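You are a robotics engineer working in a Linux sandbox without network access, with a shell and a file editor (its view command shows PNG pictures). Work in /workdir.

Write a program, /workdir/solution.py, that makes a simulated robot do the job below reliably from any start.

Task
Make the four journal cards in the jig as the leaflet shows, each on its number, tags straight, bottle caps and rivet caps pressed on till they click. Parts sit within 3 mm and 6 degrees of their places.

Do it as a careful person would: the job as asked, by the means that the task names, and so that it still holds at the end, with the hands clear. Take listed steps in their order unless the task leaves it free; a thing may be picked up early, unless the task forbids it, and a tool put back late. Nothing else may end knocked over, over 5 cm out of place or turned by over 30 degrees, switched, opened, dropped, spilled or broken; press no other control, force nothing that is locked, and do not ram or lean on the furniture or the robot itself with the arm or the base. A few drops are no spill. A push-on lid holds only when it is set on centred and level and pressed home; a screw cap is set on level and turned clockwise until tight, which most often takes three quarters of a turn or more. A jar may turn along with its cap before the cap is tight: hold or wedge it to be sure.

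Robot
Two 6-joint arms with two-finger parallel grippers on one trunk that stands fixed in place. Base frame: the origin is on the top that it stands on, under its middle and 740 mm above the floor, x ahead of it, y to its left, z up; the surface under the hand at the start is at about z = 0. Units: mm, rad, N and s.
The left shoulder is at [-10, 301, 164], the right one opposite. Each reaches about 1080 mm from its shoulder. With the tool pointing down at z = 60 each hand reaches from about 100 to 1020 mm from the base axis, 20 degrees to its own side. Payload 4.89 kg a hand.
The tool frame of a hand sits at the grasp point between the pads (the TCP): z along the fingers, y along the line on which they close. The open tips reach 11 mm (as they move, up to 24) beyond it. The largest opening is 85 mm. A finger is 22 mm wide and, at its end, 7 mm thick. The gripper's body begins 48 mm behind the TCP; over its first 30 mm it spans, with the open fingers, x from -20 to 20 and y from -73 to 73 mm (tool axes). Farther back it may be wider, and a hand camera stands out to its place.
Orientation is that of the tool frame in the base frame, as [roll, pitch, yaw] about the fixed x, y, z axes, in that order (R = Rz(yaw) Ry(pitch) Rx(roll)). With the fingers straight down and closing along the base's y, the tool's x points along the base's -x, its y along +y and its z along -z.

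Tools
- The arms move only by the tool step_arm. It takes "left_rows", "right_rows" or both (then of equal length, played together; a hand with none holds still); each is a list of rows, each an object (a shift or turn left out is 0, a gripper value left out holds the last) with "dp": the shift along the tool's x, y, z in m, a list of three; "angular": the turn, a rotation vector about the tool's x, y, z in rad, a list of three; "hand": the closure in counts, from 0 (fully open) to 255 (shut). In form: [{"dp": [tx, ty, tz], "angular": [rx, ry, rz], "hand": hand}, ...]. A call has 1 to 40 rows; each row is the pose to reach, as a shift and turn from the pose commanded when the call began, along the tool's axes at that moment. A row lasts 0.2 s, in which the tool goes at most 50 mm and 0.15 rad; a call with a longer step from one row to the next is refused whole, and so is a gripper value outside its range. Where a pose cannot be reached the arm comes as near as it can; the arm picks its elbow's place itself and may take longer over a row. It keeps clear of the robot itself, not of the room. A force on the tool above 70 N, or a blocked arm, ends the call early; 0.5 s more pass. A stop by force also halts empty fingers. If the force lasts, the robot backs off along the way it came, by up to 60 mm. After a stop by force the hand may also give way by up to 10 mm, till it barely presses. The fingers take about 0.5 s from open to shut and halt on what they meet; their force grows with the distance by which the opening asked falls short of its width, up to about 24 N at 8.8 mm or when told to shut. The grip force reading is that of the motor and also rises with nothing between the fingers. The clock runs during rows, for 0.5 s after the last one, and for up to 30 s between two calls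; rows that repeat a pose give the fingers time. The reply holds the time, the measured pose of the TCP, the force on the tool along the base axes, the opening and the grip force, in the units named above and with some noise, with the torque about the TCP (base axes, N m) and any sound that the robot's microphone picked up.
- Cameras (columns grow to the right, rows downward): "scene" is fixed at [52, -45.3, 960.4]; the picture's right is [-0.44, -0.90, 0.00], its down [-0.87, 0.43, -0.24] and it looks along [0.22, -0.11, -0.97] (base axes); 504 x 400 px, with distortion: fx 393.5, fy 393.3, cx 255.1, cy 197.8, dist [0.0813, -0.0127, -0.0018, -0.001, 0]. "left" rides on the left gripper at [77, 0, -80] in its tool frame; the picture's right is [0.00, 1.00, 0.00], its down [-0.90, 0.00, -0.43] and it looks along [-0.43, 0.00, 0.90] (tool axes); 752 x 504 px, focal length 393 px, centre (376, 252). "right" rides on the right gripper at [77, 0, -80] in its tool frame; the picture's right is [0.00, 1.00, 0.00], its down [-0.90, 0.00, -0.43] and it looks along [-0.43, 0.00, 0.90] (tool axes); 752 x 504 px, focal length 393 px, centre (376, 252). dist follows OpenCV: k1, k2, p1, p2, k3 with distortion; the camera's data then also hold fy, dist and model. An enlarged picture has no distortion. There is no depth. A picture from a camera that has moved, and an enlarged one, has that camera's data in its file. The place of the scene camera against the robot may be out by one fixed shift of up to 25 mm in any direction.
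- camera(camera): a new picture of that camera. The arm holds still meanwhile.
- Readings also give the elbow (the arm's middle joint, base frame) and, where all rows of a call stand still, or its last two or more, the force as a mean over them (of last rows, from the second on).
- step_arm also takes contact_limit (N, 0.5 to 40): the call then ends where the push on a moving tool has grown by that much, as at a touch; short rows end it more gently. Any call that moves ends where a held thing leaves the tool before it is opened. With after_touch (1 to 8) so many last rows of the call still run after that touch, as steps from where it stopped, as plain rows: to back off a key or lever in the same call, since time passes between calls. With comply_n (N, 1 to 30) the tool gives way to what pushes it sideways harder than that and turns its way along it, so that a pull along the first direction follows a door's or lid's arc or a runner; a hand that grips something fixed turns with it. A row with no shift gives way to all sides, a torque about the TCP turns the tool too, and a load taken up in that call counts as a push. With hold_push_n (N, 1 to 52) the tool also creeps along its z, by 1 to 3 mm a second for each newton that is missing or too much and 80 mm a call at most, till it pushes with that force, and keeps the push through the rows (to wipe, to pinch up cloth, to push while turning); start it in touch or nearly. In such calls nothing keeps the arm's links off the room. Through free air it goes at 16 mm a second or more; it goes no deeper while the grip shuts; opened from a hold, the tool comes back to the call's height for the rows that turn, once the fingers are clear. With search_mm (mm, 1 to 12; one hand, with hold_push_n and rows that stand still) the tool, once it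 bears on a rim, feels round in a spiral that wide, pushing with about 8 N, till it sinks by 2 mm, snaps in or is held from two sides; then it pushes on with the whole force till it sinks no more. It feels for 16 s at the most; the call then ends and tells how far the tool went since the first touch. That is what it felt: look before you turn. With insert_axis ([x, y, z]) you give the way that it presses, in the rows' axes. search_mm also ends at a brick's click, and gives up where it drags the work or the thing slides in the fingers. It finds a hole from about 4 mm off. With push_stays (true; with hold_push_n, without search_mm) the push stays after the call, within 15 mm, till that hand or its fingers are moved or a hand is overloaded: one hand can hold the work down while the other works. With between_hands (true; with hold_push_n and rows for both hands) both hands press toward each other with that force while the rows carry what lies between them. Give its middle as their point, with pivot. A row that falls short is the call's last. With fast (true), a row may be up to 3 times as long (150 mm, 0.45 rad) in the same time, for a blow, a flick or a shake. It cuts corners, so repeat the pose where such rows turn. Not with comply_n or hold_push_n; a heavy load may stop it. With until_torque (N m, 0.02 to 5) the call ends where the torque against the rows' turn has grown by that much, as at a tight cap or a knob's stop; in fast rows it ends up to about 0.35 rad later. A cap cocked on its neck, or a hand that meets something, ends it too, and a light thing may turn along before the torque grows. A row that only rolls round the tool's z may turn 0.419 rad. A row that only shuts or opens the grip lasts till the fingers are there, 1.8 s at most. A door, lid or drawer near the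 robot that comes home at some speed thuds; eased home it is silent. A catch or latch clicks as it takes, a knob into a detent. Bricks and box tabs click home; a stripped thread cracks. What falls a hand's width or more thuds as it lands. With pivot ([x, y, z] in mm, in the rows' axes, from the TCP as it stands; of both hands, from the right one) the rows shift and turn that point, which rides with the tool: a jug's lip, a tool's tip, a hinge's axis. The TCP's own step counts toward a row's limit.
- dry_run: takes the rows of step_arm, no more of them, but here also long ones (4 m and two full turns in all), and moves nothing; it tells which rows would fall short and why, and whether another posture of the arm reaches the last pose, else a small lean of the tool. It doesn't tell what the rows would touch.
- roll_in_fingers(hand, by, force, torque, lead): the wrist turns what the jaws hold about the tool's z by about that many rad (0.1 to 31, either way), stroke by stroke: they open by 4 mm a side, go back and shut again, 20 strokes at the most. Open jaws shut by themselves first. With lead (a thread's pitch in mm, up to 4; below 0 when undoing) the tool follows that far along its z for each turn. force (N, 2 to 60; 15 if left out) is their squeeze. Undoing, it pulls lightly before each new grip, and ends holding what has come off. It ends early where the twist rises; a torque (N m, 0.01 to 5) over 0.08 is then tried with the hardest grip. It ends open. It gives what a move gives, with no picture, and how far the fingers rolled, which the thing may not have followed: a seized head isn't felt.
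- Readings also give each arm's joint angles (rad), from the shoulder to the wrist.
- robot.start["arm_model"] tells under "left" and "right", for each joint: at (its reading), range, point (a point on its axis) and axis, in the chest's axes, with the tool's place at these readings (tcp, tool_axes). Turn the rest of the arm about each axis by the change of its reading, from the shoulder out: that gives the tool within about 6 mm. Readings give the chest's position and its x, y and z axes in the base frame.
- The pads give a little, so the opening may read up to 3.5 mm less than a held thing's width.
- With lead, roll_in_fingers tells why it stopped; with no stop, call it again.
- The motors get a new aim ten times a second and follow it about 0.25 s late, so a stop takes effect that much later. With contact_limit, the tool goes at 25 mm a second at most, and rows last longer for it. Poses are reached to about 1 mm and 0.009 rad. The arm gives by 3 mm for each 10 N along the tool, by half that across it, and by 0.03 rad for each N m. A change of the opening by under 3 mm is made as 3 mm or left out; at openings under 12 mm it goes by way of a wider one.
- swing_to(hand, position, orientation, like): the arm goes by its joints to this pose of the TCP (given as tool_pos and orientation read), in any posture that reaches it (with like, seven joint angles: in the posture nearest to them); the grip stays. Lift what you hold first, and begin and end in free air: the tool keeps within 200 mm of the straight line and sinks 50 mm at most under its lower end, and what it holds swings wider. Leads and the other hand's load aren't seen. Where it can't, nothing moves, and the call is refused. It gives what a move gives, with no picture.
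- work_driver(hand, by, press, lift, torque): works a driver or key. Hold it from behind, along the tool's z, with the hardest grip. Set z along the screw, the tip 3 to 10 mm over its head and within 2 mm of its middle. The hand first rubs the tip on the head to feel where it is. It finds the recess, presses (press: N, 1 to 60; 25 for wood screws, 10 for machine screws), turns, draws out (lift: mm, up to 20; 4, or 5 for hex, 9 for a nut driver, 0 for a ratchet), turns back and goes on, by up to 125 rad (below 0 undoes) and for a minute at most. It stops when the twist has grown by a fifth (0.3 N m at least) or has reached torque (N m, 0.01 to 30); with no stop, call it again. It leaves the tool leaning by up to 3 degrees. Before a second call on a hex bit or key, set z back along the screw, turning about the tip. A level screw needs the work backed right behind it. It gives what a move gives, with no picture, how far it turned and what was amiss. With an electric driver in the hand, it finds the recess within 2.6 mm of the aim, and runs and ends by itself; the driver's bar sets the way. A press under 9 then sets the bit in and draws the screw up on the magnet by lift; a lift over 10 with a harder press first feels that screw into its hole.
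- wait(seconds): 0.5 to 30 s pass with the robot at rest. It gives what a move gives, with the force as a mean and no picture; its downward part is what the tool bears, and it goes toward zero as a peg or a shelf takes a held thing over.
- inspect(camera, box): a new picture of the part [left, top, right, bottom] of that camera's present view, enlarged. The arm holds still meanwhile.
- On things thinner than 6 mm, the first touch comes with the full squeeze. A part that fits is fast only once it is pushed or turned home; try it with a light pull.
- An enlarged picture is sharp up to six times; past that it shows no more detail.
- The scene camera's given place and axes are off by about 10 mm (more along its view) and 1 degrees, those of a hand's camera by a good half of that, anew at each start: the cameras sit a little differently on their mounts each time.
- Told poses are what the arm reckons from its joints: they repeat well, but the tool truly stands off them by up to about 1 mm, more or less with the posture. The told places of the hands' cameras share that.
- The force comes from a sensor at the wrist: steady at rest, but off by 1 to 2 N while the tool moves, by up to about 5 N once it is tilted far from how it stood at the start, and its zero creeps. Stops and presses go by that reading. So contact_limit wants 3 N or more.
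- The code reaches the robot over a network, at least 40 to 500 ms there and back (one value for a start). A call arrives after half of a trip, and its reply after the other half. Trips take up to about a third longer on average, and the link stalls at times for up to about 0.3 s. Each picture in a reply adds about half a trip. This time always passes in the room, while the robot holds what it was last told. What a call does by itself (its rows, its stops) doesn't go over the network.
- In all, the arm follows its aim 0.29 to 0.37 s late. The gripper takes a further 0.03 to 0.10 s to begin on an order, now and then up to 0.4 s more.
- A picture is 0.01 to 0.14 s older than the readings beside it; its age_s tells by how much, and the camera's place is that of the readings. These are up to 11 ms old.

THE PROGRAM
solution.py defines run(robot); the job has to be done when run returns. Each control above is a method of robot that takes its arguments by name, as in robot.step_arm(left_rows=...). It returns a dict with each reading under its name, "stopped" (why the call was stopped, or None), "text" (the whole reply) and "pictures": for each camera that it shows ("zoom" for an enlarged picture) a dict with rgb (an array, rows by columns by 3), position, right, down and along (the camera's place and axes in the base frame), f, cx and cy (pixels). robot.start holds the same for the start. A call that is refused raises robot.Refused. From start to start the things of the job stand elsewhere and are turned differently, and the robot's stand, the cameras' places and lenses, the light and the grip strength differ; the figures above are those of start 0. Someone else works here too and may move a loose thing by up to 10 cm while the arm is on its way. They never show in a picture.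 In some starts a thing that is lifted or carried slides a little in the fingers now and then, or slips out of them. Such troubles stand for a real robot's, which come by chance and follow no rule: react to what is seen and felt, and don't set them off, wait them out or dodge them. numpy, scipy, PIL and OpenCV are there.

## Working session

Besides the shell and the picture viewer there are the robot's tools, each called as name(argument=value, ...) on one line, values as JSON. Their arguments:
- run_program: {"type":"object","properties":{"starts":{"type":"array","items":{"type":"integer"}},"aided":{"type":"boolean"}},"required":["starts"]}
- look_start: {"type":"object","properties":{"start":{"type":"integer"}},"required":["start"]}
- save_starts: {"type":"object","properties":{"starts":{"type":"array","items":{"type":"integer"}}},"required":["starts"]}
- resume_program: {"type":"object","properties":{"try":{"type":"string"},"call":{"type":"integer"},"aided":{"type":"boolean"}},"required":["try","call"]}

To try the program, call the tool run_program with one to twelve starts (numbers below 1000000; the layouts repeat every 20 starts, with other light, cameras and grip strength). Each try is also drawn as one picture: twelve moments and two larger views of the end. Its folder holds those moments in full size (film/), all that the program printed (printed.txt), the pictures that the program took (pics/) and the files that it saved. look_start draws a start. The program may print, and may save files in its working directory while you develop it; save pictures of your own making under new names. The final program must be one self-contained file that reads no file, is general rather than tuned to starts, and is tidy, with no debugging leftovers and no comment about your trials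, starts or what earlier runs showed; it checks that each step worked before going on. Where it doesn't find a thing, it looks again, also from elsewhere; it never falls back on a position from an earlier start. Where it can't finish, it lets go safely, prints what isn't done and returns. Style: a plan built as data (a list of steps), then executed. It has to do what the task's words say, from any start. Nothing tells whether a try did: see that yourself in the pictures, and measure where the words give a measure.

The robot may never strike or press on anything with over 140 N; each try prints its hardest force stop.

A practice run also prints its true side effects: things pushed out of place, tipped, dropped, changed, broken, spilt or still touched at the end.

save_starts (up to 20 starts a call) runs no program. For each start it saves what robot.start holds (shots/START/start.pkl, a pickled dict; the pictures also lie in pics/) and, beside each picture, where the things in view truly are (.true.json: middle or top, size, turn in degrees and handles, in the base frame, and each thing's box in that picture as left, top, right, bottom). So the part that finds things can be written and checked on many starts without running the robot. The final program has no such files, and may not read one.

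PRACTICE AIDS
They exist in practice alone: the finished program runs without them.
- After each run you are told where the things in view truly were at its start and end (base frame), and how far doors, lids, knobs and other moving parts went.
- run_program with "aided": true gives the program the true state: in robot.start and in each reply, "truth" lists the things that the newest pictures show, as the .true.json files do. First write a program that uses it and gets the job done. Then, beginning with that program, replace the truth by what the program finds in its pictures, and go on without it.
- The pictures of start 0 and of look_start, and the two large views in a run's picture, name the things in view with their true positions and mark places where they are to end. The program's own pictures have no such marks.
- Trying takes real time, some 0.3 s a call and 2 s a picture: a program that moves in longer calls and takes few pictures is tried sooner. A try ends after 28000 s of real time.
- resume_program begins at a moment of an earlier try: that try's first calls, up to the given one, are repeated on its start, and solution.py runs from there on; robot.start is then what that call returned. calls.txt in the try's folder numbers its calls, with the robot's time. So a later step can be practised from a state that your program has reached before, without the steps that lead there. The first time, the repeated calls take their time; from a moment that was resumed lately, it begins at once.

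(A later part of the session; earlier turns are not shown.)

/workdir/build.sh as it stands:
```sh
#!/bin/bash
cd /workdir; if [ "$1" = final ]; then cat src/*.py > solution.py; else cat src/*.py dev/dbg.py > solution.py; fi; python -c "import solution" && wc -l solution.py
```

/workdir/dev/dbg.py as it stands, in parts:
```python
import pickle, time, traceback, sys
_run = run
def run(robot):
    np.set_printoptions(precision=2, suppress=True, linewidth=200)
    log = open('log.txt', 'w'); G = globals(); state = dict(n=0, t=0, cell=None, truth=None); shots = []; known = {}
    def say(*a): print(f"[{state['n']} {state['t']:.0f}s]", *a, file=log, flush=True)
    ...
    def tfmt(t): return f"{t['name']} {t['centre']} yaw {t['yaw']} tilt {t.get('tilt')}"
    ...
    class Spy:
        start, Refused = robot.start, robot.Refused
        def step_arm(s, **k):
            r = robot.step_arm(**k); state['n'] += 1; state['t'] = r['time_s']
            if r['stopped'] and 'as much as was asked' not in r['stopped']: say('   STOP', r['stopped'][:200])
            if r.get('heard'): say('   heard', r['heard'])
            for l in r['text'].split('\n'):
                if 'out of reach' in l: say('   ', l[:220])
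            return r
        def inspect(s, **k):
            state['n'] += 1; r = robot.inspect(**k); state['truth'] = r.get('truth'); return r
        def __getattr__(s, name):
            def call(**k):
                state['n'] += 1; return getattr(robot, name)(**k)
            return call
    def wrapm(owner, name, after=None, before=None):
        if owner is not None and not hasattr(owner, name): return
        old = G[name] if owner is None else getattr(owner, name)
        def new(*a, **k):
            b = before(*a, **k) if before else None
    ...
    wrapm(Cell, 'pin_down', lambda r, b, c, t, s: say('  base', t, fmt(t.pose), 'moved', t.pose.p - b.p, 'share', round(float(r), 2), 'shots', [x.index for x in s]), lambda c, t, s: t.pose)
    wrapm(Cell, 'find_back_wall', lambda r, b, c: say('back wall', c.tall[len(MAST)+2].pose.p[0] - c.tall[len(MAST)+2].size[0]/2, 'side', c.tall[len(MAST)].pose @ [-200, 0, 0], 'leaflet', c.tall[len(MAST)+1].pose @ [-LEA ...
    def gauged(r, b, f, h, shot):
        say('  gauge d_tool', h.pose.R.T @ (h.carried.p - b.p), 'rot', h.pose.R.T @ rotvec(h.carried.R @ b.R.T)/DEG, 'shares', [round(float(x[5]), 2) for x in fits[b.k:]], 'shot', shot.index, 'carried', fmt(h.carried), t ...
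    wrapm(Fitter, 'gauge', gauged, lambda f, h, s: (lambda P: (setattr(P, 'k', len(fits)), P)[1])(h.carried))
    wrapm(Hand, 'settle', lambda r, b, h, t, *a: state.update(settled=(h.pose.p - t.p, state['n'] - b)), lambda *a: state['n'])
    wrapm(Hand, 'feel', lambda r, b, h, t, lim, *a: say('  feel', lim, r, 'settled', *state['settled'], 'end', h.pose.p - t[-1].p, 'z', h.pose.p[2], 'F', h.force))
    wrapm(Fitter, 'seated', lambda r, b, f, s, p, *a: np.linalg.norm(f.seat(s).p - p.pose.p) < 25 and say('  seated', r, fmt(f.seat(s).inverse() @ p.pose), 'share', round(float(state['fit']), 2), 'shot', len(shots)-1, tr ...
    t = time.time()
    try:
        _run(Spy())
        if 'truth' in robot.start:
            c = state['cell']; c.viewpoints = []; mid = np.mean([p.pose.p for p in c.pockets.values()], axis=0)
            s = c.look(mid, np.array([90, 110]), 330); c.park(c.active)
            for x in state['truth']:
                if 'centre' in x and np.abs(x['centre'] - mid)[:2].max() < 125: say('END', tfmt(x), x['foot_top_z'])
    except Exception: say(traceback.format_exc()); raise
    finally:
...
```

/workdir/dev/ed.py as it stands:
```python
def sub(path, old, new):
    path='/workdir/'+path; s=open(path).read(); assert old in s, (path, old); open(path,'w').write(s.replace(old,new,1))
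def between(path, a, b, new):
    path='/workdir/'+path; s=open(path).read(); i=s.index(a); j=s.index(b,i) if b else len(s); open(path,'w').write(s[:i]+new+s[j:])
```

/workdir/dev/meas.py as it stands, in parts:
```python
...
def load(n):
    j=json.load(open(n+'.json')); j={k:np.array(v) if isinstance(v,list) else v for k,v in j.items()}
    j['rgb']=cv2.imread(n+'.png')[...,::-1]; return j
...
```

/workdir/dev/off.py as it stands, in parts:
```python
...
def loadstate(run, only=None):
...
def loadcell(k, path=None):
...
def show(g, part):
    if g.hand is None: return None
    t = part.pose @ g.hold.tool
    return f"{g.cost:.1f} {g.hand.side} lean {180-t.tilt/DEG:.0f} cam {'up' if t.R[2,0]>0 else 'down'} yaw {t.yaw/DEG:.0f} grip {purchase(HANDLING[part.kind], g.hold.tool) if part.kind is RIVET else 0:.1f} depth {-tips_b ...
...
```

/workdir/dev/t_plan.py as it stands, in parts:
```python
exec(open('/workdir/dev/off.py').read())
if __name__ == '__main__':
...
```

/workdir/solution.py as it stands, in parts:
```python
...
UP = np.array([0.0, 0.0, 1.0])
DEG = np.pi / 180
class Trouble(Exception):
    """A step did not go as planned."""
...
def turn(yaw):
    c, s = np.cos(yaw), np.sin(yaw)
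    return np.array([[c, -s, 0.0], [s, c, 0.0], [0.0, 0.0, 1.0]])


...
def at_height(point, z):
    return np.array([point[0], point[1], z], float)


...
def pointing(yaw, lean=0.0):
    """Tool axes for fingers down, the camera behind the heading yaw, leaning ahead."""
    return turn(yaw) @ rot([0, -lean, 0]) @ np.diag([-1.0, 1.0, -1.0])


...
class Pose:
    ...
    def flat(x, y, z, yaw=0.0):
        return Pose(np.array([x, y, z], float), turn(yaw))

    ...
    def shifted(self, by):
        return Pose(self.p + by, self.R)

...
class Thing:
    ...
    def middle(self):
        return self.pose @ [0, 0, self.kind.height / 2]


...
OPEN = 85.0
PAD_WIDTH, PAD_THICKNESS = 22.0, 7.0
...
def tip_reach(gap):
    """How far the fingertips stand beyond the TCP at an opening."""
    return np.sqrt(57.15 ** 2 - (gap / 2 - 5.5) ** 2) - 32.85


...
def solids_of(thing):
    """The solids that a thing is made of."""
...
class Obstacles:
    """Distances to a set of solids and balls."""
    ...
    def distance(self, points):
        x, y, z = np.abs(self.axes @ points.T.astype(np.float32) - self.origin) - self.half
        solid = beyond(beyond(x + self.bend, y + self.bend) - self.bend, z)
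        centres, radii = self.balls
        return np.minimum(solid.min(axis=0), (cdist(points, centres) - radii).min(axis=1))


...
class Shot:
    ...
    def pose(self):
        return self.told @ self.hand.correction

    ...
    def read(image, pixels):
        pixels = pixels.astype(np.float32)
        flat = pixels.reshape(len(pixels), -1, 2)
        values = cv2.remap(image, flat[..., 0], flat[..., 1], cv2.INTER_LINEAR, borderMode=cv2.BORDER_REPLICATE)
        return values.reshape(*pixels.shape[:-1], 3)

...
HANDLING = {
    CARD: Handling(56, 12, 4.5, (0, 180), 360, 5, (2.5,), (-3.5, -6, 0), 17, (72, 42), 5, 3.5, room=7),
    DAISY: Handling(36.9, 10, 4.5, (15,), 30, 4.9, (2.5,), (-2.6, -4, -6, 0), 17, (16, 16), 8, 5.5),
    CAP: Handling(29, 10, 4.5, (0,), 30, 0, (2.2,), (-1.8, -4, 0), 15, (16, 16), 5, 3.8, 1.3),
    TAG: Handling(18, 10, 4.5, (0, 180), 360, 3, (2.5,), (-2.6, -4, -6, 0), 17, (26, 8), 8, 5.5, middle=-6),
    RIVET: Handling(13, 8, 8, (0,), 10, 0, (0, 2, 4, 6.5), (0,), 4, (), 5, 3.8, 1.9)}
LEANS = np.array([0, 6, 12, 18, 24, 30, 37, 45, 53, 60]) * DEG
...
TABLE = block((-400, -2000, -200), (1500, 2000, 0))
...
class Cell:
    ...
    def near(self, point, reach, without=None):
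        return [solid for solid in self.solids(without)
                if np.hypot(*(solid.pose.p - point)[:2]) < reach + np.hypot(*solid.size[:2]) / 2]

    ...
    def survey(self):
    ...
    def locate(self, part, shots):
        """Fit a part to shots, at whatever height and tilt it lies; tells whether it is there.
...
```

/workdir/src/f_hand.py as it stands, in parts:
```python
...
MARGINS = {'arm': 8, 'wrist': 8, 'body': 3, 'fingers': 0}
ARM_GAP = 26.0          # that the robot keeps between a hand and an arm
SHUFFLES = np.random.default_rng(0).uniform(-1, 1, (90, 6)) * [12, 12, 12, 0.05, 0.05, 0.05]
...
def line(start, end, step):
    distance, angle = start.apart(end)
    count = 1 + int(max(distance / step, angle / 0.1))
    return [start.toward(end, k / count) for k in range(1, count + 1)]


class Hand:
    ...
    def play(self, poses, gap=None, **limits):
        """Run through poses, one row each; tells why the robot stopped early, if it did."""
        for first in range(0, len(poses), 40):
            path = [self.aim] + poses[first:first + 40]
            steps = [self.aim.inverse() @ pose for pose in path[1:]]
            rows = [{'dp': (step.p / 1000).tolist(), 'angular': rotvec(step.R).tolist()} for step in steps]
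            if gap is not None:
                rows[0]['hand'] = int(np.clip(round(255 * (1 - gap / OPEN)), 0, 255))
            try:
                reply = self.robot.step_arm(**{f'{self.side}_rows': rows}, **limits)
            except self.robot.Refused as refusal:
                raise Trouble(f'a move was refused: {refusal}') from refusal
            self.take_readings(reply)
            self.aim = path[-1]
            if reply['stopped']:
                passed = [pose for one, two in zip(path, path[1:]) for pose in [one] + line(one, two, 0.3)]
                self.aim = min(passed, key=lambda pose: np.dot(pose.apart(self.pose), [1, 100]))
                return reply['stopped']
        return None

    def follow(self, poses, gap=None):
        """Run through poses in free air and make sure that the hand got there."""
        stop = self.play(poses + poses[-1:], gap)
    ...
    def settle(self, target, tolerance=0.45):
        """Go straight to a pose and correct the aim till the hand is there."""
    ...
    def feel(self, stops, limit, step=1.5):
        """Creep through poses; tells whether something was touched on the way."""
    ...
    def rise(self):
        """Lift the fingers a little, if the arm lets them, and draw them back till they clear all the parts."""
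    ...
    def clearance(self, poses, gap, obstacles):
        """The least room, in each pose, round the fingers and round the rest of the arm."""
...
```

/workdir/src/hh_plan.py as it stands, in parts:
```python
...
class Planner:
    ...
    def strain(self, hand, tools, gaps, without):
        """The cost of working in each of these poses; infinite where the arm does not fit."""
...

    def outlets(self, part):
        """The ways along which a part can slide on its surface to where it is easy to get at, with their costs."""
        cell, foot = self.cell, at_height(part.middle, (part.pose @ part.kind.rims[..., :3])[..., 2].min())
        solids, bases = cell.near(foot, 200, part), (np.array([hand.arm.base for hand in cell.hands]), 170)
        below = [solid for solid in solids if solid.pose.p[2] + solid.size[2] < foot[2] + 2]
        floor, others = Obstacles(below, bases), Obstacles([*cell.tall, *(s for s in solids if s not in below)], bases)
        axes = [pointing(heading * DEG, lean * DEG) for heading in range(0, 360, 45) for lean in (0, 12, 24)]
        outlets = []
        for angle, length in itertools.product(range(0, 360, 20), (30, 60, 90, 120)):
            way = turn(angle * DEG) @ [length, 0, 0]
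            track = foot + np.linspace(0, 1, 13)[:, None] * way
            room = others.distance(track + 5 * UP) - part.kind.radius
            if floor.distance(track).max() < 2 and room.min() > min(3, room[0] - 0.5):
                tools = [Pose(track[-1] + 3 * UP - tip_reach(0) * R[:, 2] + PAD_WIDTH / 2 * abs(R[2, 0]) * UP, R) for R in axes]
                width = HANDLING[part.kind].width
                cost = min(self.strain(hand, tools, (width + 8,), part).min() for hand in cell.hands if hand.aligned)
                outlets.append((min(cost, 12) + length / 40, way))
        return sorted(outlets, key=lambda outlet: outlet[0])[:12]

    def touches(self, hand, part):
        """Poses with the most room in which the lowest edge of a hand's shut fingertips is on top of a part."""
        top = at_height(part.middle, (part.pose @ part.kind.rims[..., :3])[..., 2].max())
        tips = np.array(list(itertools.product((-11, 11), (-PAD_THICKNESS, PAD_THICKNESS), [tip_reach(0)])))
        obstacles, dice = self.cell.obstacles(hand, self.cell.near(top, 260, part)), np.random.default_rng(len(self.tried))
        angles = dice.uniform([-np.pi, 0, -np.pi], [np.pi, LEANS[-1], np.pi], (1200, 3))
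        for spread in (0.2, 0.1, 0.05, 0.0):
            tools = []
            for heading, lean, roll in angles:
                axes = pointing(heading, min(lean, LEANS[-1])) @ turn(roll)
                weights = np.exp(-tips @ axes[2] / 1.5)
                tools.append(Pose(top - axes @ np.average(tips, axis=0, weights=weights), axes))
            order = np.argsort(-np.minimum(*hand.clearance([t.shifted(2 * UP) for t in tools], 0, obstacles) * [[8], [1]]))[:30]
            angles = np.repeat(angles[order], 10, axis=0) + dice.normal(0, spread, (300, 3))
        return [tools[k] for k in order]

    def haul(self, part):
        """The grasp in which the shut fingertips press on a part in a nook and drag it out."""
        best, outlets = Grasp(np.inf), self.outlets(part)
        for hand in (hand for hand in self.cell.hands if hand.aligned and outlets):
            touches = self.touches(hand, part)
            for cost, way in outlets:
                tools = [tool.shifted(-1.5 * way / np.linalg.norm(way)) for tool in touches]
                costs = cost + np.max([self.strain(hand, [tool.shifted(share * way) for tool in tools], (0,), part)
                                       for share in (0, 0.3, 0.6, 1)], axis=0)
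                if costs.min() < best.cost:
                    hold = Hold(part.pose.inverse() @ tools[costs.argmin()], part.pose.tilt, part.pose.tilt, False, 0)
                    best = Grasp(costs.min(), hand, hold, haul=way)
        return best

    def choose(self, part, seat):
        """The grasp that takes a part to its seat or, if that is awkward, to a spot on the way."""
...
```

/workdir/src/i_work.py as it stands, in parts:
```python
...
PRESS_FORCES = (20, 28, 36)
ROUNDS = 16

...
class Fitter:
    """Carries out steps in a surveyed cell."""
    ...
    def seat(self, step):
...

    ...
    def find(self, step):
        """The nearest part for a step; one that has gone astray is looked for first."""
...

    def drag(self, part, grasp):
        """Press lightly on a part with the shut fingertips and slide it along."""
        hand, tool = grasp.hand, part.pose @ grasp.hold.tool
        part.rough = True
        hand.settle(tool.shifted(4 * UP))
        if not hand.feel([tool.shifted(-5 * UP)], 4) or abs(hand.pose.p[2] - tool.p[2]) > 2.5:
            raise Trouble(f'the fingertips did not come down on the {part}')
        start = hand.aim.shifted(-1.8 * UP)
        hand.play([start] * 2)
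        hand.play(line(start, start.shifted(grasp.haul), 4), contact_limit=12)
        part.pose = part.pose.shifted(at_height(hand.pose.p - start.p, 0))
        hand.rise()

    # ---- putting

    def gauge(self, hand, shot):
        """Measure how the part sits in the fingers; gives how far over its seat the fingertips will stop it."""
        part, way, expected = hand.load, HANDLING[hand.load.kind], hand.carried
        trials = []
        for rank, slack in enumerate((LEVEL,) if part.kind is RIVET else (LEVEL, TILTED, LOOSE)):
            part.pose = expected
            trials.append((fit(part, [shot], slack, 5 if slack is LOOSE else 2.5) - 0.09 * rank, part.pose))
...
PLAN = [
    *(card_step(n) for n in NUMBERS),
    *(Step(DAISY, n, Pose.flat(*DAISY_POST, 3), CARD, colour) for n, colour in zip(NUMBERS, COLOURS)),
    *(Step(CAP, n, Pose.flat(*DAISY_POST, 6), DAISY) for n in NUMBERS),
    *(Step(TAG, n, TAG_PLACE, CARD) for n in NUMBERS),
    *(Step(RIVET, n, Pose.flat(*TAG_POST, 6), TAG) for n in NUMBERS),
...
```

```bash
cd /workdir && python - <<'E'
exec(open('dev/ed.py').read())
between('src/hh_plan.py', "    def outlets(self, part):", "    def haul(self, part):", '''    def outlets(self, part):
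        """The ways along which a part can slide to where it lies flat and is easy to get at, with their costs."""
        cell, rim = self.cell, part.pose @ part.kind.rims[:, ::4, :3].reshape(-1, 3)
        foot = at_height(part.middle, rim[:, 2].min())
        solids, bases = cell.near(foot, 200, part), (np.array([hand.arm.base for hand in cell.hands]), 170)
        below = [solid for solid in solids if solid.pose.p[2] + solid.size[2] < foot[2] + 2] or [TABLE]
        floor, others = Obstacles(below, bases), Obstacles([*cell.tall, *(s for s in solids if s not in below)], bases)
        axes = [pointing(heading * DEG, lean * DEG) for heading in range(0, 360, 45) for lean in (0, 12, 24)]
        outlets = []
        for angle, length in itertools.product(range(0, 360, 20), (30, 60, 90, 120)):
            way = turn(angle * DEG) @ [length, 0, 0]
            room = np.array([others.distance(rim + share * way).min() for share in np.linspace(0, 1, length // 5)])
            if room.min() > min(3, room[0] - 0.5):
                shadow = (rim + way) * [1, 1, 0] + foot[2] * UP
                overhang = floor.distance(shadow) > 2
                askew = overhang.any() != overhang.all() or others.distance(shadow + UP).min() < 3
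                tips = foot + way + 3 * UP
                tools = [Pose(tips - tip_reach(0) * R[:, 2] + PAD_WIDTH / 2 * abs(R[2, 0]) * UP, R) for R in axes]
                width = HANDLING[part.kind].width
                cost = min(self.strain(hand, tools, (width + 8,), part).min() for hand in cell.hands if hand.aligned)
                outlets.append((min(cost, 12) + length / 40 + 6 * askew + 4 * overhang.any(), way))
        return sorted(outlets, key=lambda outlet: outlet[0])[:12]

    def touches(self, hand, part):
        """Steep poses with room round them in which the lowest edge of a hand's shut fingertips is on top of a part."""
        highest = (part.pose @ part.kind.rims[..., :3])[..., 2].max()
        top = at_height(part.middle, min(highest, part.middle[2] + part.kind.height / 2 / abs(np.cos(part.pose.tilt))))
        tips = np.array(list(itertools.product((-11, 11), (-PAD_THICKNESS, PAD_THICKNESS), [tip_reach(0)])))
        obstacles = self.cell.obstacles(hand, self.cell.near(top, 260, part) + solids_of(part)[1:])
        dice = np.random.default_rng(len(self.tried))
        angles = dice.uniform([-np.pi, 0, -np.pi], [np.pi, LEANS[-1], np.pi], (1200, 3))
        for spread in (0.2, 0.1, 0.05, 0.0):
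            tools = []
            angles[:, 1] = np.clip(angles[:, 1], 0, LEANS[-1])
            for heading, lean, roll in angles:
                axes = pointing(heading, lean) @ turn(roll)
                weights = np.exp(-tips @ axes[2] / 1.5)
                tools.append(Pose(top - axes @ np.average(tips, axis=0, weights=weights), axes))
            fingers, rest = hand.clearance([tool.shifted(2 * UP) for tool in tools], 0, obstacles)
            order = np.argsort(5 * angles[:, 1] - np.minimum(np.minimum(8 * fingers, rest), 25))[:30]
            angles = np.repeat(angles[order], 10, axis=0) + dice.normal(0, spread, (300, 3))
        return [tools[k] for k in order]

''')
between('src/i_work.py', "    def drag(self, part, grasp):", "    # ---- putting", '''    def drag(self, part, grasp):
        """Press lightly on a part with the shut fingertips and slide it along."""
        hand, tool = grasp.hand, part.pose @ grasp.hold.tool
        part.rough, slope = True, PAD_WIDTH / 2 * np.sin(part.pose.tilt)
        hand.settle(tool.shifted((4 + slope) * UP))
        if not hand.feel([tool.shifted(-(5 + slope) * UP)], 4) or abs(hand.pose.p[2] - tool.p[2]) > 2.5 + slope:
            raise Trouble(f'the fingertips did not come down on the {part}')
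        start = hand.aim.shifted(-1.8 * UP)
        hand.play([start] * 2)
        if tool.tilt > np.pi - 20 * DEG:
            hand.play(line(start, start.shifted(grasp.haul), 3.2), hold_push_n=5)
        else:
            hand.play(line(start, start.shifted(grasp.haul), 4), contact_limit=12)
        part.pose = part.pose.shifted(at_height(hand.pose.p - start.p, 0))
        hand.rise()

''')
sub('src/f_hand.py', """                return reply['stopped']
        return None
""", """                return reply['stopped']
            if 'hold_push_n' in limits:
                self.aim = self.pose.shifted(self.pose.R[:, 2] * limits['hold_push_n'] / STIFFNESS)
        return None
""")
sub('src/f_hand.py', "ARM_GAP = 26.0 ", "STIFFNESS = 3.0         # of the arm along the tool, in N/mm\nARM_GAP = 26.0 ")
sub('src/i_work.py', "ROUNDS = 16", "ROUNDS = 20")
# injector
sub('dev/dbg.py', """        def step_arm(s, **k):
            r = robot.step_arm(**k); state['n'] += 1; state['t'] = r['time_s']
""", """        def step_arm(s, **k):
            h = state['cell'].active; key = f'{h.side}_rows'
            if state.get('fuse') is not None and h.load and key in k and 'contact_limit' not in k:
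                if state['fuse'] < len(k[key]):
                    rows = k[key][:state['fuse'] + 1]; way = HANDLING[h.load.kind]; state['fuse'] = None
                    rows[max(0, len(rows) - 2)]['hand'] = int(255 * (1 - (way.width + 5) / OPEN))
                    robot.step_arm(**{key: rows}); state['n'] += 2
                    r = robot.step_arm(**{key: [dict(hand=int(255 * (1 - (way.width - way.squeeze) / OPEN)))] * 2})
                    say('   INJECTED drop of', h.load, 'at', r[f'{h.side}_tool_pos'], r.get('heard', '')); state['fresh'] = h.load.kind.name
                    return {**r, 'stopped': 'injected'}
                state['fuse'] -= len(k[key])
            r = robot.step_arm(**k); state['n'] += 1; state['t'] = r['time_s']
""")
sub('dev/dbg.py', "state['truth'] = r.get('truth'); return r", """state['truth'] = r.get('truth')
            if state.get('fresh'):
                p = state['cell'].active.pose.p
                for x in state['truth'] or []:
                    if state['fresh'].split()[0] in x['name'] and 'centre' in x and x['centre'] != known.get(tuple(x['centre'])): say('   LANDED', tfmt(x), x['foot_top_z'])
                state['fresh'] = None
            for x in state['truth'] or []:
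                if 'centre' in x: known[tuple(x['centre'])] = x['centre']
            return r""")
sub('dev/dbg.py', "    t = time.time()\n", """    dice, done = np.random.default_rng(), set()
    def arm(r, b, f, part, grasp):
        key = state['step'].key; state['fuse'] = None
        if key not in done and dice.random() < INJECT.get(part.kind.name, 0): state['fuse'] = int(dice.integers(0, 20))
        done.add(key)
    wrapm(Fitter, 'take', arm); wrapm(Fitter, 'advance', None, lambda f, s: state.update(step=s, fuse=None))
    t = time.time()
""")
sub('dev/dbg.py', "_run = run\n", "_run = run\nINJECT = {}\n")
sub('build.sh', "dev/dbg.py > solution.py; fi;", "dev/dbg.py > solution.py; [ -n \"$1\" ] && echo \"INJECT = $1\" >> solution.py; fi;")
E
cat > dev/t_h.py <<'E'
exec(open('/workdir/dev/off.py').read())
cell = loadcell(3, '/workdir/runs/029_start3/survey.pkl')
st, hands, shots = loadstate('029_start3', [44, 45])
for p in cell.loose:
    if HANDLING[p.kind].stand: cell.stands.append((p.kind, p.pose))
f = Fitter(cell)
for step in PLAN[:3]:
    part = f.find(step); cell.loose.remove(part); part.pose = f.seat(step); cell.placed[step.key] = part
step = PLAN[3]; part = f.find(step); part.pose = Pose.flat(232, -123, 22, -97*DEG)
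print(cell.locate(part, shots[44:46]), part.pose.p, part.pose.R[:, 2])
t = time.time(); g = f.planner.choose(part, f.seat(step)); print(show(g, part), time.time()-t)
print([(round(c,1), w.round()) for c, w in f.planner.outlets(part)])
E
python dev/t_h.py; timeout 500 python dev/t_plan.py 15 | cut -c1-200
```

```text
True [ 237.36 -124.44   13.05] [-0.47  0.06  0.88]
1.2 left lean 12 cam up yaw 21 grip 0.0 depth 7.1 HAUL [-28.19  10.26   0.  ] 6.809971332550049
[(np.float64(0.8), array([-28.,  10.,   0.])), (np.float64(0.8), array([-30.,   0.,   0.])), (np.float64(0.8), array([-28., -10.,   0.])), (np.float64(1.5), array([-30.,  52.,   0.])), (np.float64(1.5), array([-46.,  39.,   0.])), (np.float64(1.5), array([-56.,  21.,   0.])), (np.float64(1.5), array([-60.,   0.,   0.])), (np.float64(1.5), array([-56., -21.,   0.])), (np.float64(1.5), array([-46., -39.,   0.])), (np.float64(1.6), array([-30., -52.,   0.])), (np.float64(2.2), array([-85.,  31.,   0.])), (np.float64(2.2), array([-90.,   0.,   0.]))]
15 33.1
   rivet cap on card 5 [ 535. -454.] 10.4 right lean 24 cam up yaw -90 grip 3.9 depth -0.0 direct 0.9s
   rivet cap on card 3 [ 156. -473.] 11.6 right lean 53 cam down yaw 116 grip -0.8 depth 15.0 HAUL [15.   25.98  0.  ] 9.0s
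   rivet cap on card 3 [ 171. -447.] 9.1 left lean 30 cam down yaw 10 grip 2.9 depth 0.0 RELAY 0>0 6.1s
   rivet cap on card 3 [190. -25.] -0.9 right lean 0 cam down yaw -170 grip 6.5 depth -0.0 direct 0.1s
   rivet cap on card 9 [ 612. -435.] 6.7 left lean 48 cam up yaw -95 grip -0.9 depth 14.6 HAUL [-112.76   41.04    0.  ] 7.8s
   rivet cap on card 9 [ 499. -394.] 3.8 left lean 6 cam down yaw 140 grip 4.3 depth -0.0 direct 0.8s
```

```bash
cd /workdir && ./build.sh "{'card': .35, 'daisy': .5, 'bottle cap': .5, 'tag': .5, 'rivet cap': .3}" && tail -2 solution.py
```

```text
2039 solution.py
        print('troubles', state.get('troubles', 0), 'real', round(time.time()-t))
INJECT = {'card': .35, 'daisy': .5, 'bottle cap': .5, 'tag': .5, 'rivet cap': .3}
```

run_program(starts=[0,1,5,8,9,11,14,17], aided=true)

```text
start 0: the program ran to its end; ended at 1309 s after 667 calls; force stops 0; side effects: none; picture: runs/033_start0/film.png
truly, at the start (base frame, mm): number eight card middle [284.0, 146.0, 23.0], turned -83.0 degrees; yellow daisy middle [316.0, -337.0, 19.0], turned -90.0 degrees; wish tag middle [353.0, 143.0, 19.0], turned -83.0 degrees; number five card middle [198.0, 136.0, 23.0], turned -83.0 degrees; white daisy middle [452.0, -337.0, 19.0], turned -90.0 degrees; wish tag middle [363.0, 54.0, 19.0], turned -83.0 degrees; number three card middle [297.0, 35.0, 23.0], turned -83.0 degrees; orange daisy middle [248.0, -337.0, 19.0], turned -90.0 degrees; wish tag middle [402.0, 149.0, 19.0], turned -83.0 degrees; number nine card middle [211.0, 25.0, 23.0], turned -83.0 degrees; pink daisy middle [384.0, -337.0, 19.0], turned -90.0 degrees; wish tag middle [413.0, 60.0, 19.0], turned -83.0 degrees; navy bottle cap middle [248.0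, -403.0, 19.0], turned -90.0 degrees; brass rivet cap middle [285.0, -440.0, 14.0], turned -152.0 degrees; navy bottle cap middle [316.0, -403.0, 19.0], turned -90.0 degrees; brass rivet cap middle [290.0, -507.0, 5.0], turned -166.0 degrees
truly, at the end (base frame, mm): number eight card middle [381.0, -104.0, 26.0], turned -90.0 degrees; yellow daisy middle [381.0, -84.0, 25.0], turned -91.0 degrees; wish tag middle [274.0, -128.0, 25.0], turned -90.0 degrees; number five card middle [382.0, -215.0, 26.0], turned -90.0 degrees; white daisy middle [382.0, -195.0, 25.0], turned -90.0 degrees; wish tag middle [366.0, -127.0, 25.0], turned -91.0 degrees; number three card middle [289.0, -105.0, 26.0], turned -90.0 degrees; orange daisy middle [289.0, -85.0, 25.0], turned -89.0 degrees; wish tag middle [402.0, 149.0, 19.0], turned -83.0 degrees; number nine card middle [290.0, -214.0, 26.0], turned -90.0 degrees; pink daisy middle [289.0, -194.0, 25.0], turned -89.0 degrees; wish tag middle [367.0, -238.0, 25.0], turned -89.0 degrees; navy bottle cap middle [289.0, -85.0, 30.0], turned -90.0 degrees; brass rivet cap middle [274.0, -116.0, 31.0], turned 105.0 degrees; navy bottle cap middle [382.0, -195.0, 30.0], turned 179.0 degrees; brass rivet cap middle [290.0, -507.0, 5.0], turned -166.0 degrees
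Not done: card 9 (a card cannot be found).
Not done: bottle cap on card 9 (the card under it is missing).
Not done: tag on card 9 (the card under it is missing).
Not done: rivet cap on card 9 (the card under it is missing).
troubles 23 real 1266

start 1: the program ran to its end; ended at 1707 s after 897 calls; force stops 0; side effects: none; picture: runs/033_start1/film.png
truly, at the start (base frame, mm): number eight card middle [340.0, 145.0, 23.0], turned -85.0 degrees; yellow daisy middle [248.0, -324.0, 19.0], turned -95.0 degrees; wish tag middle [408.0, 140.0, 19.0], turned -85.0 degrees; number five card middle [254.0, 137.0, 23.0], turned -85.0 degrees; white daisy middle [383.0, -335.0, 19.0], turned -95.0 degrees; wish tag middle [416.0, 50.0, 19.0], turned -85.0 degrees; number three card middle [350.0, 33.0, 23.0], turned -85.0 degrees; orange daisy middle [180.0, -318.0, 19.0], turned -95.0 degrees; wish tag middle [458.0, 145.0, 19.0], turned -85.0 degrees; number nine card middle [264.0, 25.0, 23.0], turned -85.0 degrees; pink daisy middle [316.0, -329.0, 19.0], turned -95.0 degrees; wish tag middle [466.0, 55.0, 19.0], turned -85.0 degrees; navy bottle cap middle [175.0, -384.0, 19.0], turned -95.0 degrees; brass rivet cap middle [528.0, -420.0, 5.0], turned 73.0 degrees; navy bottle cap middle [242.0, -389.0, 19.0], turned -95.0 degrees; brass rivet cap middle [119.0, -160.0, 5.0], turned 22.0 degrees
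truly, at the end (base frame, mm): number eight card middle [381.0, -104.0, 26.0], turned -90.0 degrees; yellow daisy middle [382.0, -85.0, 25.0], turned 57.0 degrees; wish tag middle [274.0, -128.0, 25.0], turned -90.0 degrees; number five card middle [382.0, -215.0, 26.0], turned -90.0 degrees; white daisy middle [382.0, -195.0, 25.0], turned -91.0 degrees; wish tag middle [366.0, -127.0, 25.0], turned -90.0 degrees; number three card middle [290.0, -104.0, 26.0], turned -90.0 degrees; orange daisy middle [289.0, -84.0, 25.0], turned -89.0 degrees; wish tag middle [275.0, -238.0, 25.0], turned -90.0 degrees; number nine card middle [290.0, -215.0, 26.0], turned -90.0 degrees; pink daisy middle [290.0, -195.0, 25.0], turned -92.0 degrees; wish tag middle [366.0, -237.0, 25.0], turned -89.0 degrees; navy bottle cap middle [170.0, -252.0, 4.0], turned 75.0 degrees; brass rivet cap middle [275.0, -226.0, 31.0], turned -15.0 degrees; navy bottle cap middle [289.0, -84.0, 30.0], turned -78.0 degrees; brass rivet cap middle [275.0, -115.0, 31.0], turned -64.0 degrees
Not done: bottle cap on card 9 (a bottle cap cannot be found).
troubles 39 real 1658

start 5: the program ran to its end; ended at 4077 s after 1415 calls; force stops 0; side effects: none; picture: runs/033_start5/film.png
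truly, at the start (base frame, mm): number eight card middle [312.0, -45.0, 23.0], turned -96.0 degrees; yellow daisy middle [325.0, -563.0, 19.0], turned -85.0 degrees; wish tag middle [378.0, -63.0, 19.0], turned -96.0 degrees; number five card middle [226.0, -37.0, 23.0], turned -96.0 degrees; white daisy middle [460.0, -551.0, 19.0], turned -85.0 degrees; wish tag middle [369.0, -153.0, 19.0], turned -96.0 degrees; number three card middle [301.0, -157.0, 23.0], turned -96.0 degrees; orange daisy middle [257.0, -569.0, 19.0], turned -85.0 degrees; wish tag middle [428.0, -68.0, 19.0], turned -96.0 degrees; number nine card middle [215.0, -148.0, 23.0], turned -96.0 degrees; pink daisy middle [392.0, -557.0, 19.0], turned -85.0 degrees; wish tag middle [419.0, -158.0, 19.0], turned -96.0 degrees; navy bottle cap middle [263.0, -635.0, 19.0], turned -85.0 degrees; brass rivet cap middle [420.0, -671.0, 14.0], turned -95.0 degrees; navy bottle cap middle [330.0, -629.0, 19.0], turned -85.0 degrees; brass rivet cap middle [147.0, -638.0, 5.0], turned -38.0 degrees
truly, at the end (base frame, mm): number eight card middle [381.0, -305.0, 26.0], turned -90.0 degrees; yellow daisy middle [381.0, -284.0, 25.0], turned -90.0 degrees; wish tag middle [275.0, -438.0, 25.0], turned -90.0 degrees; number five card middle [381.0, -415.0, 26.0], turned -90.0 degrees; white daisy middle [382.0, -395.0, 25.0], turned -90.0 degrees; wish tag middle [366.0, -327.0, 25.0], turned -90.0 degrees; number three card middle [177.0, -268.0, 6.0], turned -91.0 degrees; orange daisy middle [256.0, -572.0, 20.0], turned -83.0 degrees; wish tag middle [428.0, -68.0, 19.0], turned -96.0 degrees; number nine card middle [289.0, -415.0, 26.0], turned -90.0 degrees; pink daisy middle [290.0, -395.0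, 25.0], turned -89.0 degrees; wish tag middle [367.0, -438.0, 25.0], turned -89.0 degrees; navy bottle cap middle [289.0, -395.0, 30.0], turned -91.0 degrees; brass rivet cap middle [366.0, -426.0, 31.0], turned 178.0 degrees; navy bottle cap middle [336.0, -395.0, 16.0], turned -87.0 degrees; brass rivet cap middle [274.0, -426.0, 31.0], turned 13.0 degrees
Not done: card 3 (it could not be brought into a good hold).
Not done: daisy on card 3 (the card under it is missing).
Not done: bottle cap on card 3 (the card under it is missing).
Not done: tag on card 3 (the card under it is missing).
Not done: rivet cap on card 3 (the card under it is missing).
troubles 29 real 3898

start 8: the program ran to its end; ended at 1825 s after 838 calls; force stops 0; side effects: none; picture: runs/033_start8/film.png
truly, at the start (base frame, mm): number eight card middle [314.0, -144.0, 23.0], turned -94.0 degrees; yellow daisy middle [235.0, -652.0, 19.0], turned -96.0 degrees; wish tag middle [381.0, -160.0, 19.0], turned -94.0 degrees; number five card middle [228.0, -138.0, 23.0], turned -94.0 degrees; white daisy middle [370.0, -667.0, 19.0], turned -96.0 degrees; wish tag middle [374.0, -250.0, 19.0], turned -94.0 degrees; number three card middle [306.0, -256.0, 23.0], turned -94.0 degrees; orange daisy middle [167.0, -645.0, 19.0], turned -96.0 degrees; wish tag middle [431.0, -164.0, 19.0], turned -94.0 degrees; number nine card middle [220.0, -250.0, 23.0], turned -94.0 degrees; pink daisy middle [302.0, -660.0, 19.0], turned -96.0 degrees; wish tag middle [424.0, -254.0, 19.0], turned -94.0 degrees; navy bottle cap middle [160.0, -711.0, 19.0], turned -96.0 degrees; brass rivet cap middle [212.0, -425.0, 5.0], turned -17.0 degrees; navy bottle cap middle [227.0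, -718.0, 19.0], turned -96.0 degrees; brass rivet cap middle [442.0, -665.0, 5.0], turned -108.0 degrees
truly, at the end (base frame, mm): number eight card middle [381.0, -405.0, 26.0], turned -90.0 degrees; yellow daisy middle [382.0, -385.0, 25.0], turned -91.0 degrees; wish tag middle [274.0, -428.0, 25.0], turned -90.0 degrees; number five card middle [382.0, -514.0, 26.0], turned -90.0 degrees; white daisy middle [382.0, -495.0, 25.0], turned -91.0 degrees; wish tag middle [366.0, -427.0, 25.0], turned -90.0 degrees; number three card middle [290.0, -405.0, 26.0], turned -90.0 degrees; orange daisy middle [290.0, -385.0, 25.0], turned -30.0 degrees; wish tag middle [275.0, -537.0, 25.0], turned -89.0 degrees; number nine card middle [289.0, -514.0, 26.0], turned -90.0 degrees; pink daisy middle [289.0, -494.0, 25.0], turned -121.0 degrees; wish tag middle [366.0, -537.0, 25.0], turned -91.0 degrees; navy bottle cap middle [289.0, -494.0, 30.0], turned 179.0 degrees; brass rivet cap middle [275.0, -416.0, 31.0], turned 25.0 degrees; navy bottle cap middle [290.0, -385.0, 30.0], turned -32.0 degrees; brass rivet cap middle [274.0, -525.0, 31.0], turned -121.0 degrees
All four cards are made.
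troubles 44 real 1497

start 9: the program ran to its end; ended at 12405 s after 5241 calls; force stops 0; side effects: none; picture: runs/033_start9/film.png
truly, at the start (base frame, mm): number eight card middle [365.0, -59.0, 23.0], turned -94.0 degrees; yellow daisy middle [335.0, -565.0, 19.0], turned -90.0 degrees; wish tag middle [432.0, -74.0, 19.0], turned -94.0 degrees; number five card middle [280.0, -52.0, 23.0], turned -94.0 degrees; white daisy middle [471.0, -564.0, 19.0], turned -90.0 degrees; wish tag middle [426.0, -164.0, 19.0], turned -94.0 degrees; number three card middle [357.0, -170.0, 23.0], turned -94.0 degrees; orange daisy middle [267.0, -566.0, 19.0], turned -90.0 degrees; wish tag middle [482.0, -78.0, 19.0], turned -94.0 degrees; number nine card middle [271.0, -164.0, 23.0], turned -94.0 degrees; pink daisy middle [403.0, -565.0, 19.0], turned -90.0 degrees; wish tag middle [476.0, -168.0, 19.0], turned -94.0 degrees; navy bottle cap middle [267.0, -632.0, 19.0], turned -90.0 degrees; brass rivet cap middle [567.0, -673.0, 5.0], turned -81.0 degrees; navy bottle cap middle [335.0, -631.0, 19.0], turned -90.0 degrees; brass rivet cap middle [308.0, -670.0, 14.0], turned 58.0 degrees
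truly, at the end (base frame, mm): number eight card middle [381.0, -304.0, 26.0], turned -90.0 degrees; yellow daisy middle [381.0, -285.0, 25.0], turned -90.0 degrees; wish tag middle [275.0, -437.0, 25.0], turned -91.0 degrees; number five card middle [382.0, -415.0, 26.0], turned -90.0 degrees; white daisy middle [472.0, -564.0, 19.0], turned -30.0 degrees; wish tag middle [365.0, -328.0, 25.0], turned -92.0 degrees; number three card middle [289.0, -304.0, 26.0], turned -90.0 degrees; orange daisy middle [268.0, -565.0, 19.0], turned -90.0 degrees; wish tag middle [482.0, -78.0, 19.0], turned -94.0 degrees; number nine card middle [290.0, -414.0, 26.0], turned -90.0 degrees; pink daisy middle [404.0, -565.0, 19.0], turned -90.0 degrees; wish tag middle [211.0, -63.0, 2.0], turned -37.0 degrees; navy bottle cap middle [268.0, -631.0, 19.0], turned -90.0 degrees; brass rivet cap middle [567.0, -673.0, 5.0], turned -81.0 degrees; navy bottle cap middle [336.0, -631.0, 19.0], turned -90.0 degrees; brass rivet cap middle [309.0, -670.0, 14.0], turned 58.0 degrees
Not done: daisy on card 5 (the daisy white does not go down into its place).
Not done: daisy on card 3 (the card under it is missing).
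Not done: daisy on card 9 (the card under it is missing).
Not done: bottle cap on card 5 (the daisy under it is missing).
Not done: bottle cap on card 3 (the card under it is missing).
Not done: bottle cap on card 9 (the card under it is missing).
Not done: tag on card 5 (the tag does not go down into its place).
Not done: tag on card 3 (the tag is not where it was).
Not done: rivet cap on card 5 (the tag under it is missing).
Not done: rivet cap on card 3 (the card under it is missing).
Not done: rivet cap on card 9 (the card under it is missing).
troubles 145 real 11795

start 11: the program ran to its end; ended at 3812 s after 1590 calls; force stops 1, the hardest at 70 N; side effects: none; picture: runs/033_start11/film.png
truly, at the start (base frame, mm): number eight card middle [355.0, -151.0, 23.0], turned -88.0 degrees; yellow daisy middle [316.0, -637.0, 19.0], turned -90.0 degrees; wish tag middle [423.0, -160.0, 19.0], turned -88.0 degrees; number five card middle [269.0, -154.0, 23.0], turned -88.0 degrees; white daisy middle [452.0, -637.0, 19.0], turned -90.0 degrees; wish tag middle [426.0, -250.0, 19.0], turned -88.0 degrees; number three card middle [359.0, -263.0, 23.0], turned -88.0 degrees; orange daisy middle [248.0, -637.0, 19.0], turned -90.0 degrees; wish tag middle [473.0, -159.0, 19.0], turned -88.0 degrees; number nine card middle [273.0, -266.0, 23.0], turned -88.0 degrees; pink daisy middle [384.0, -637.0, 19.0], turned -90.0 degrees; wish tag middle [476.0, -249.0, 19.0], turned -88.0 degrees; navy bottle cap middle [248.0, -703.0, 19.0], turned -90.0 degrees; brass rivet cap middle [465.0, -583.0, 5.0], turned 103.0 degrees; navy bottle cap middle [316.0, -703.0, 19.0], turned -90.0 degrees; brass rivet cap middle [173.0, -717.0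, 5.0], turned -175.0 degrees
truly, at the end (base frame, mm): number eight card middle [381.0, -404.0, 26.0], turned -90.0 degrees; yellow daisy middle [316.0, -637.0, 19.0], turned -90.0 degrees; wish tag middle [539.0, -147.0, 15.0], turned -110.0 degrees; number five card middle [381.0, -514.0, 26.0], turned -90.0 degrees; white daisy middle [381.0, -495.0, 25.0], turned -89.0 degrees; wish tag middle [487.0, -207.0, 14.0], turned -116.0 degrees; number three card middle [289.0, -404.0, 26.0], turned -90.0 degrees; orange daisy middle [289.0, -384.0, 25.0], turned -60.0 degrees; wish tag middle [556.0, -158.0, 19.0], turned -118.0 degrees; number nine card middle [289.0, -514.0, 26.0], turned -90.0 degrees; pink daisy middle [289.0, -494.0, 25.0], turned -89.0 degrees; wish tag middle [367.0, -537.0, 25.0], turned -88.0 degrees; navy bottle cap middle [289.0, -494.0, 30.0], turned -91.0 degrees; brass rivet cap middle [366.0, -525.0, 31.0], turned 10.0 degrees; navy bottle cap middle [289.0, -384.0, 30.0], turned -90.0 degrees; brass rivet cap middle [173.0, -717.0, 5.0], turned -175.0 degrees
Not done: daisy on card 8 (the card under it is missing).
Not done: bottle cap on card 8 (the card under it is missing).
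Not done: tag on card 8 (the fingers met something on their way to the tag).
Not done: tag on card 3 (the fingers met something on their way to the tag).
Not done: tag on card 9 (the fingers met something on their way to the tag).
Not done: rivet cap on card 8 (the card under it is missing).
Not done: rivet cap on card 3 (the tag under it is missing).
Not done: rivet cap on card 9 (the tag under it is missing).
troubles 120 real 3984

start 14: the program ran to its end; ended at 3711 s after 1268 calls; force stops 2, the hardest at 79 N; side effects: none; picture: runs/033_start14/film.png
truly, at the start (base frame, mm): number eight card middle [322.0, -150.0, 23.0], turned -92.0 degrees; yellow daisy middle [316.0, -637.0, 19.0], turned -90.0 degrees; wish tag middle [389.0, -163.0, 19.0], turned -92.0 degrees; number five card middle [236.0, -148.0, 23.0], turned -92.0 degrees; white daisy middle [452.0, -637.0, 19.0], turned -90.0 degrees; wish tag middle [387.0, -253.0, 19.0], turned -92.0 degrees; number three card middle [318.0, -262.0, 23.0], turned -92.0 degrees; orange daisy middle [248.0, -637.0, 19.0], turned -90.0 degrees; wish tag middle [439.0, -165.0, 19.0], turned -92.0 degrees; number nine card middle [232.0, -260.0, 23.0], turned -92.0 degrees; pink daisy middle [384.0, -637.0, 19.0], turned -90.0 degrees; wish tag middle [437.0, -255.0, 19.0], turned -92.0 degrees; navy bottle cap middle [248.0, -703.0, 19.0], turned -90.0 degrees; brass rivet cap middle [631.0, -759.0, 5.0], turned -12.0 degrees; navy bottle cap middle [316.0, -703.0, 19.0], turned -90.0 degrees; brass rivet cap middle [97.0, -611.0, 5.0], turned 71.0 degrees
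truly, at the end (base frame, mm): number eight card middle [382.0, -404.0, 26.0], turned -90.0 degrees; yellow daisy middle [396.0, -429.0, 25.0], turned -94.0 degrees; wish tag middle [274.0, -537.0, 25.0], turned -89.0 degrees; number five card middle [382.0, -514.0, 26.0], turned -90.0 degrees; white daisy middle [382.0, -495.0, 25.0], turned -30.0 degrees; wish tag middle [367.0, -538.0, 25.0], turned -90.0 degrees; number three card middle [298.0, -325.0, 17.0], turned 174.0 degrees; orange daisy middle [318.0, -326.0, 16.0], turned 175.0 degrees; wish tag middle [439.0, -165.0, 19.0], turned -92.0 degrees; number nine card middle [289.0, -514.0, 26.0], turned -90.0 degrees; pink daisy middle [289.0, -494.0, 25.0], turned -90.0 degrees; wish tag middle [317.0, -423.0, 21.0], turned -95.0 degrees; navy bottle cap middle [318.0, -327.0, 21.0], turned 174.0 degrees; brass rivet cap middle [631.0, -759.0, 5.0], turned -12.0 degrees; navy bottle cap middle [288.0, -459.0, 21.0], turned 47.0 degrees; brass rivet cap middle [274.0, -525.0, 31.0], turned 131.0 degrees
Not done: card 8 (a card cannot be found).
Not done: card 3 (neither hand can get at the card 3).
Not done: daisy on card 8 (the card under it is missing).
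Not done: bottle cap on card 8 (the card under it is missing).
Not done: tag on card 8 (the card under it is missing).
Not done: tag on card 3 (the card under it is missing).
Not done: rivet cap on card 8 (the card under it is missing).
Not done: rivet cap on card 3 (the card under it is missing).
troubles 86 real 3560

start 17: the program ran to its end; ended at 1738 s after 822 calls; force stops 0; side effects: none; picture: runs/033_start17/film.png
truly, at the start (base frame, mm): number eight card middle [342.0, 156.0, 23.0], turned -91.0 degrees; yellow daisy middle [316.0, -337.0, 19.0], turned -90.0 degrees; wish tag middle [409.0, 144.0, 19.0], turned -91.0 degrees; number five card middle [256.0, 157.0, 23.0], turned -91.0 degrees; white daisy middle [452.0, -337.0, 19.0], turned -90.0 degrees; wish tag middle [408.0, 54.0, 19.0], turned -91.0 degrees; number three card middle [340.0, 44.0, 23.0], turned -91.0 degrees; orange daisy middle [248.0, -337.0, 19.0], turned -90.0 degrees; wish tag middle [459.0, 143.0, 19.0], turned -91.0 degrees; number nine card middle [254.0, 45.0, 23.0], turned -91.0 degrees; pink daisy middle [384.0, -337.0, 19.0], turned -90.0 degrees; wish tag middle [458.0, 53.0, 19.0], turned -91.0 degrees; navy bottle cap middle [248.0, -403.0, 19.0], turned -90.0 degrees; brass rivet cap middle [463.0, -218.0, 5.0], turned 99.0 degrees; navy bottle cap middle [316.0, -403.0, 19.0], turned -90.0 degrees; brass rivet cap middle [191.0, -171.0, 5.0], turned -12.0 degrees
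truly, at the end (base frame, mm): number eight card middle [381.0, -105.0, 26.0], turned -90.0 degrees; yellow daisy middle [381.0, -84.0, 25.0], turned -90.0 degrees; wish tag middle [332.0, -109.0, 14.0], turned -101.0 degrees; number five card middle [381.0, -215.0, 26.0], turned -90.0 degrees; white daisy middle [381.0, -195.0, 25.0], turned -89.0 degrees; wish tag middle [367.0, -127.0, 25.0], turned -88.0 degrees; number three card middle [289.0, -104.0, 26.0], turned -90.0 degrees; orange daisy middle [289.0, -68.0, 27.0], turned -99.0 degrees; wish tag middle [274.0, -238.0, 25.0], turned -91.0 degrees; number nine card middle [289.0, -214.0, 26.0], turned -90.0 degrees; pink daisy middle [384.0, -337.0, 19.0], turned -90.0 degrees; wish tag middle [365.0, -238.0, 25.0], turned -92.0 degrees; navy bottle cap middle [248.0, -403.0, 19.0], turned -90.0 degrees; brass rivet cap middle [366.0, -116.0, 31.0], turned 7.0 degrees; navy bottle cap middle [381.0, -85.0, 30.0], turned -91.0 degrees; brass rivet cap middle [366.0, -226.0, 31.0], turned -103.0 degrees
Not done: card 3 (a card cannot be found).
Not done: daisy on card 3 (the card under it is missing).
Not done: daisy on card 9 (the card under it is missing).
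Not done: bottle cap on card 3 (the card under it is missing).
Not done: bottle cap on card 9 (the card under it is missing).
Not done: tag on card 3 (the card under it is missing).
Not done: rivet cap on card 3 (the card under it is missing).
Not done: rivet cap on card 9 (the card under it is missing).
troubles 30 real 1721
```

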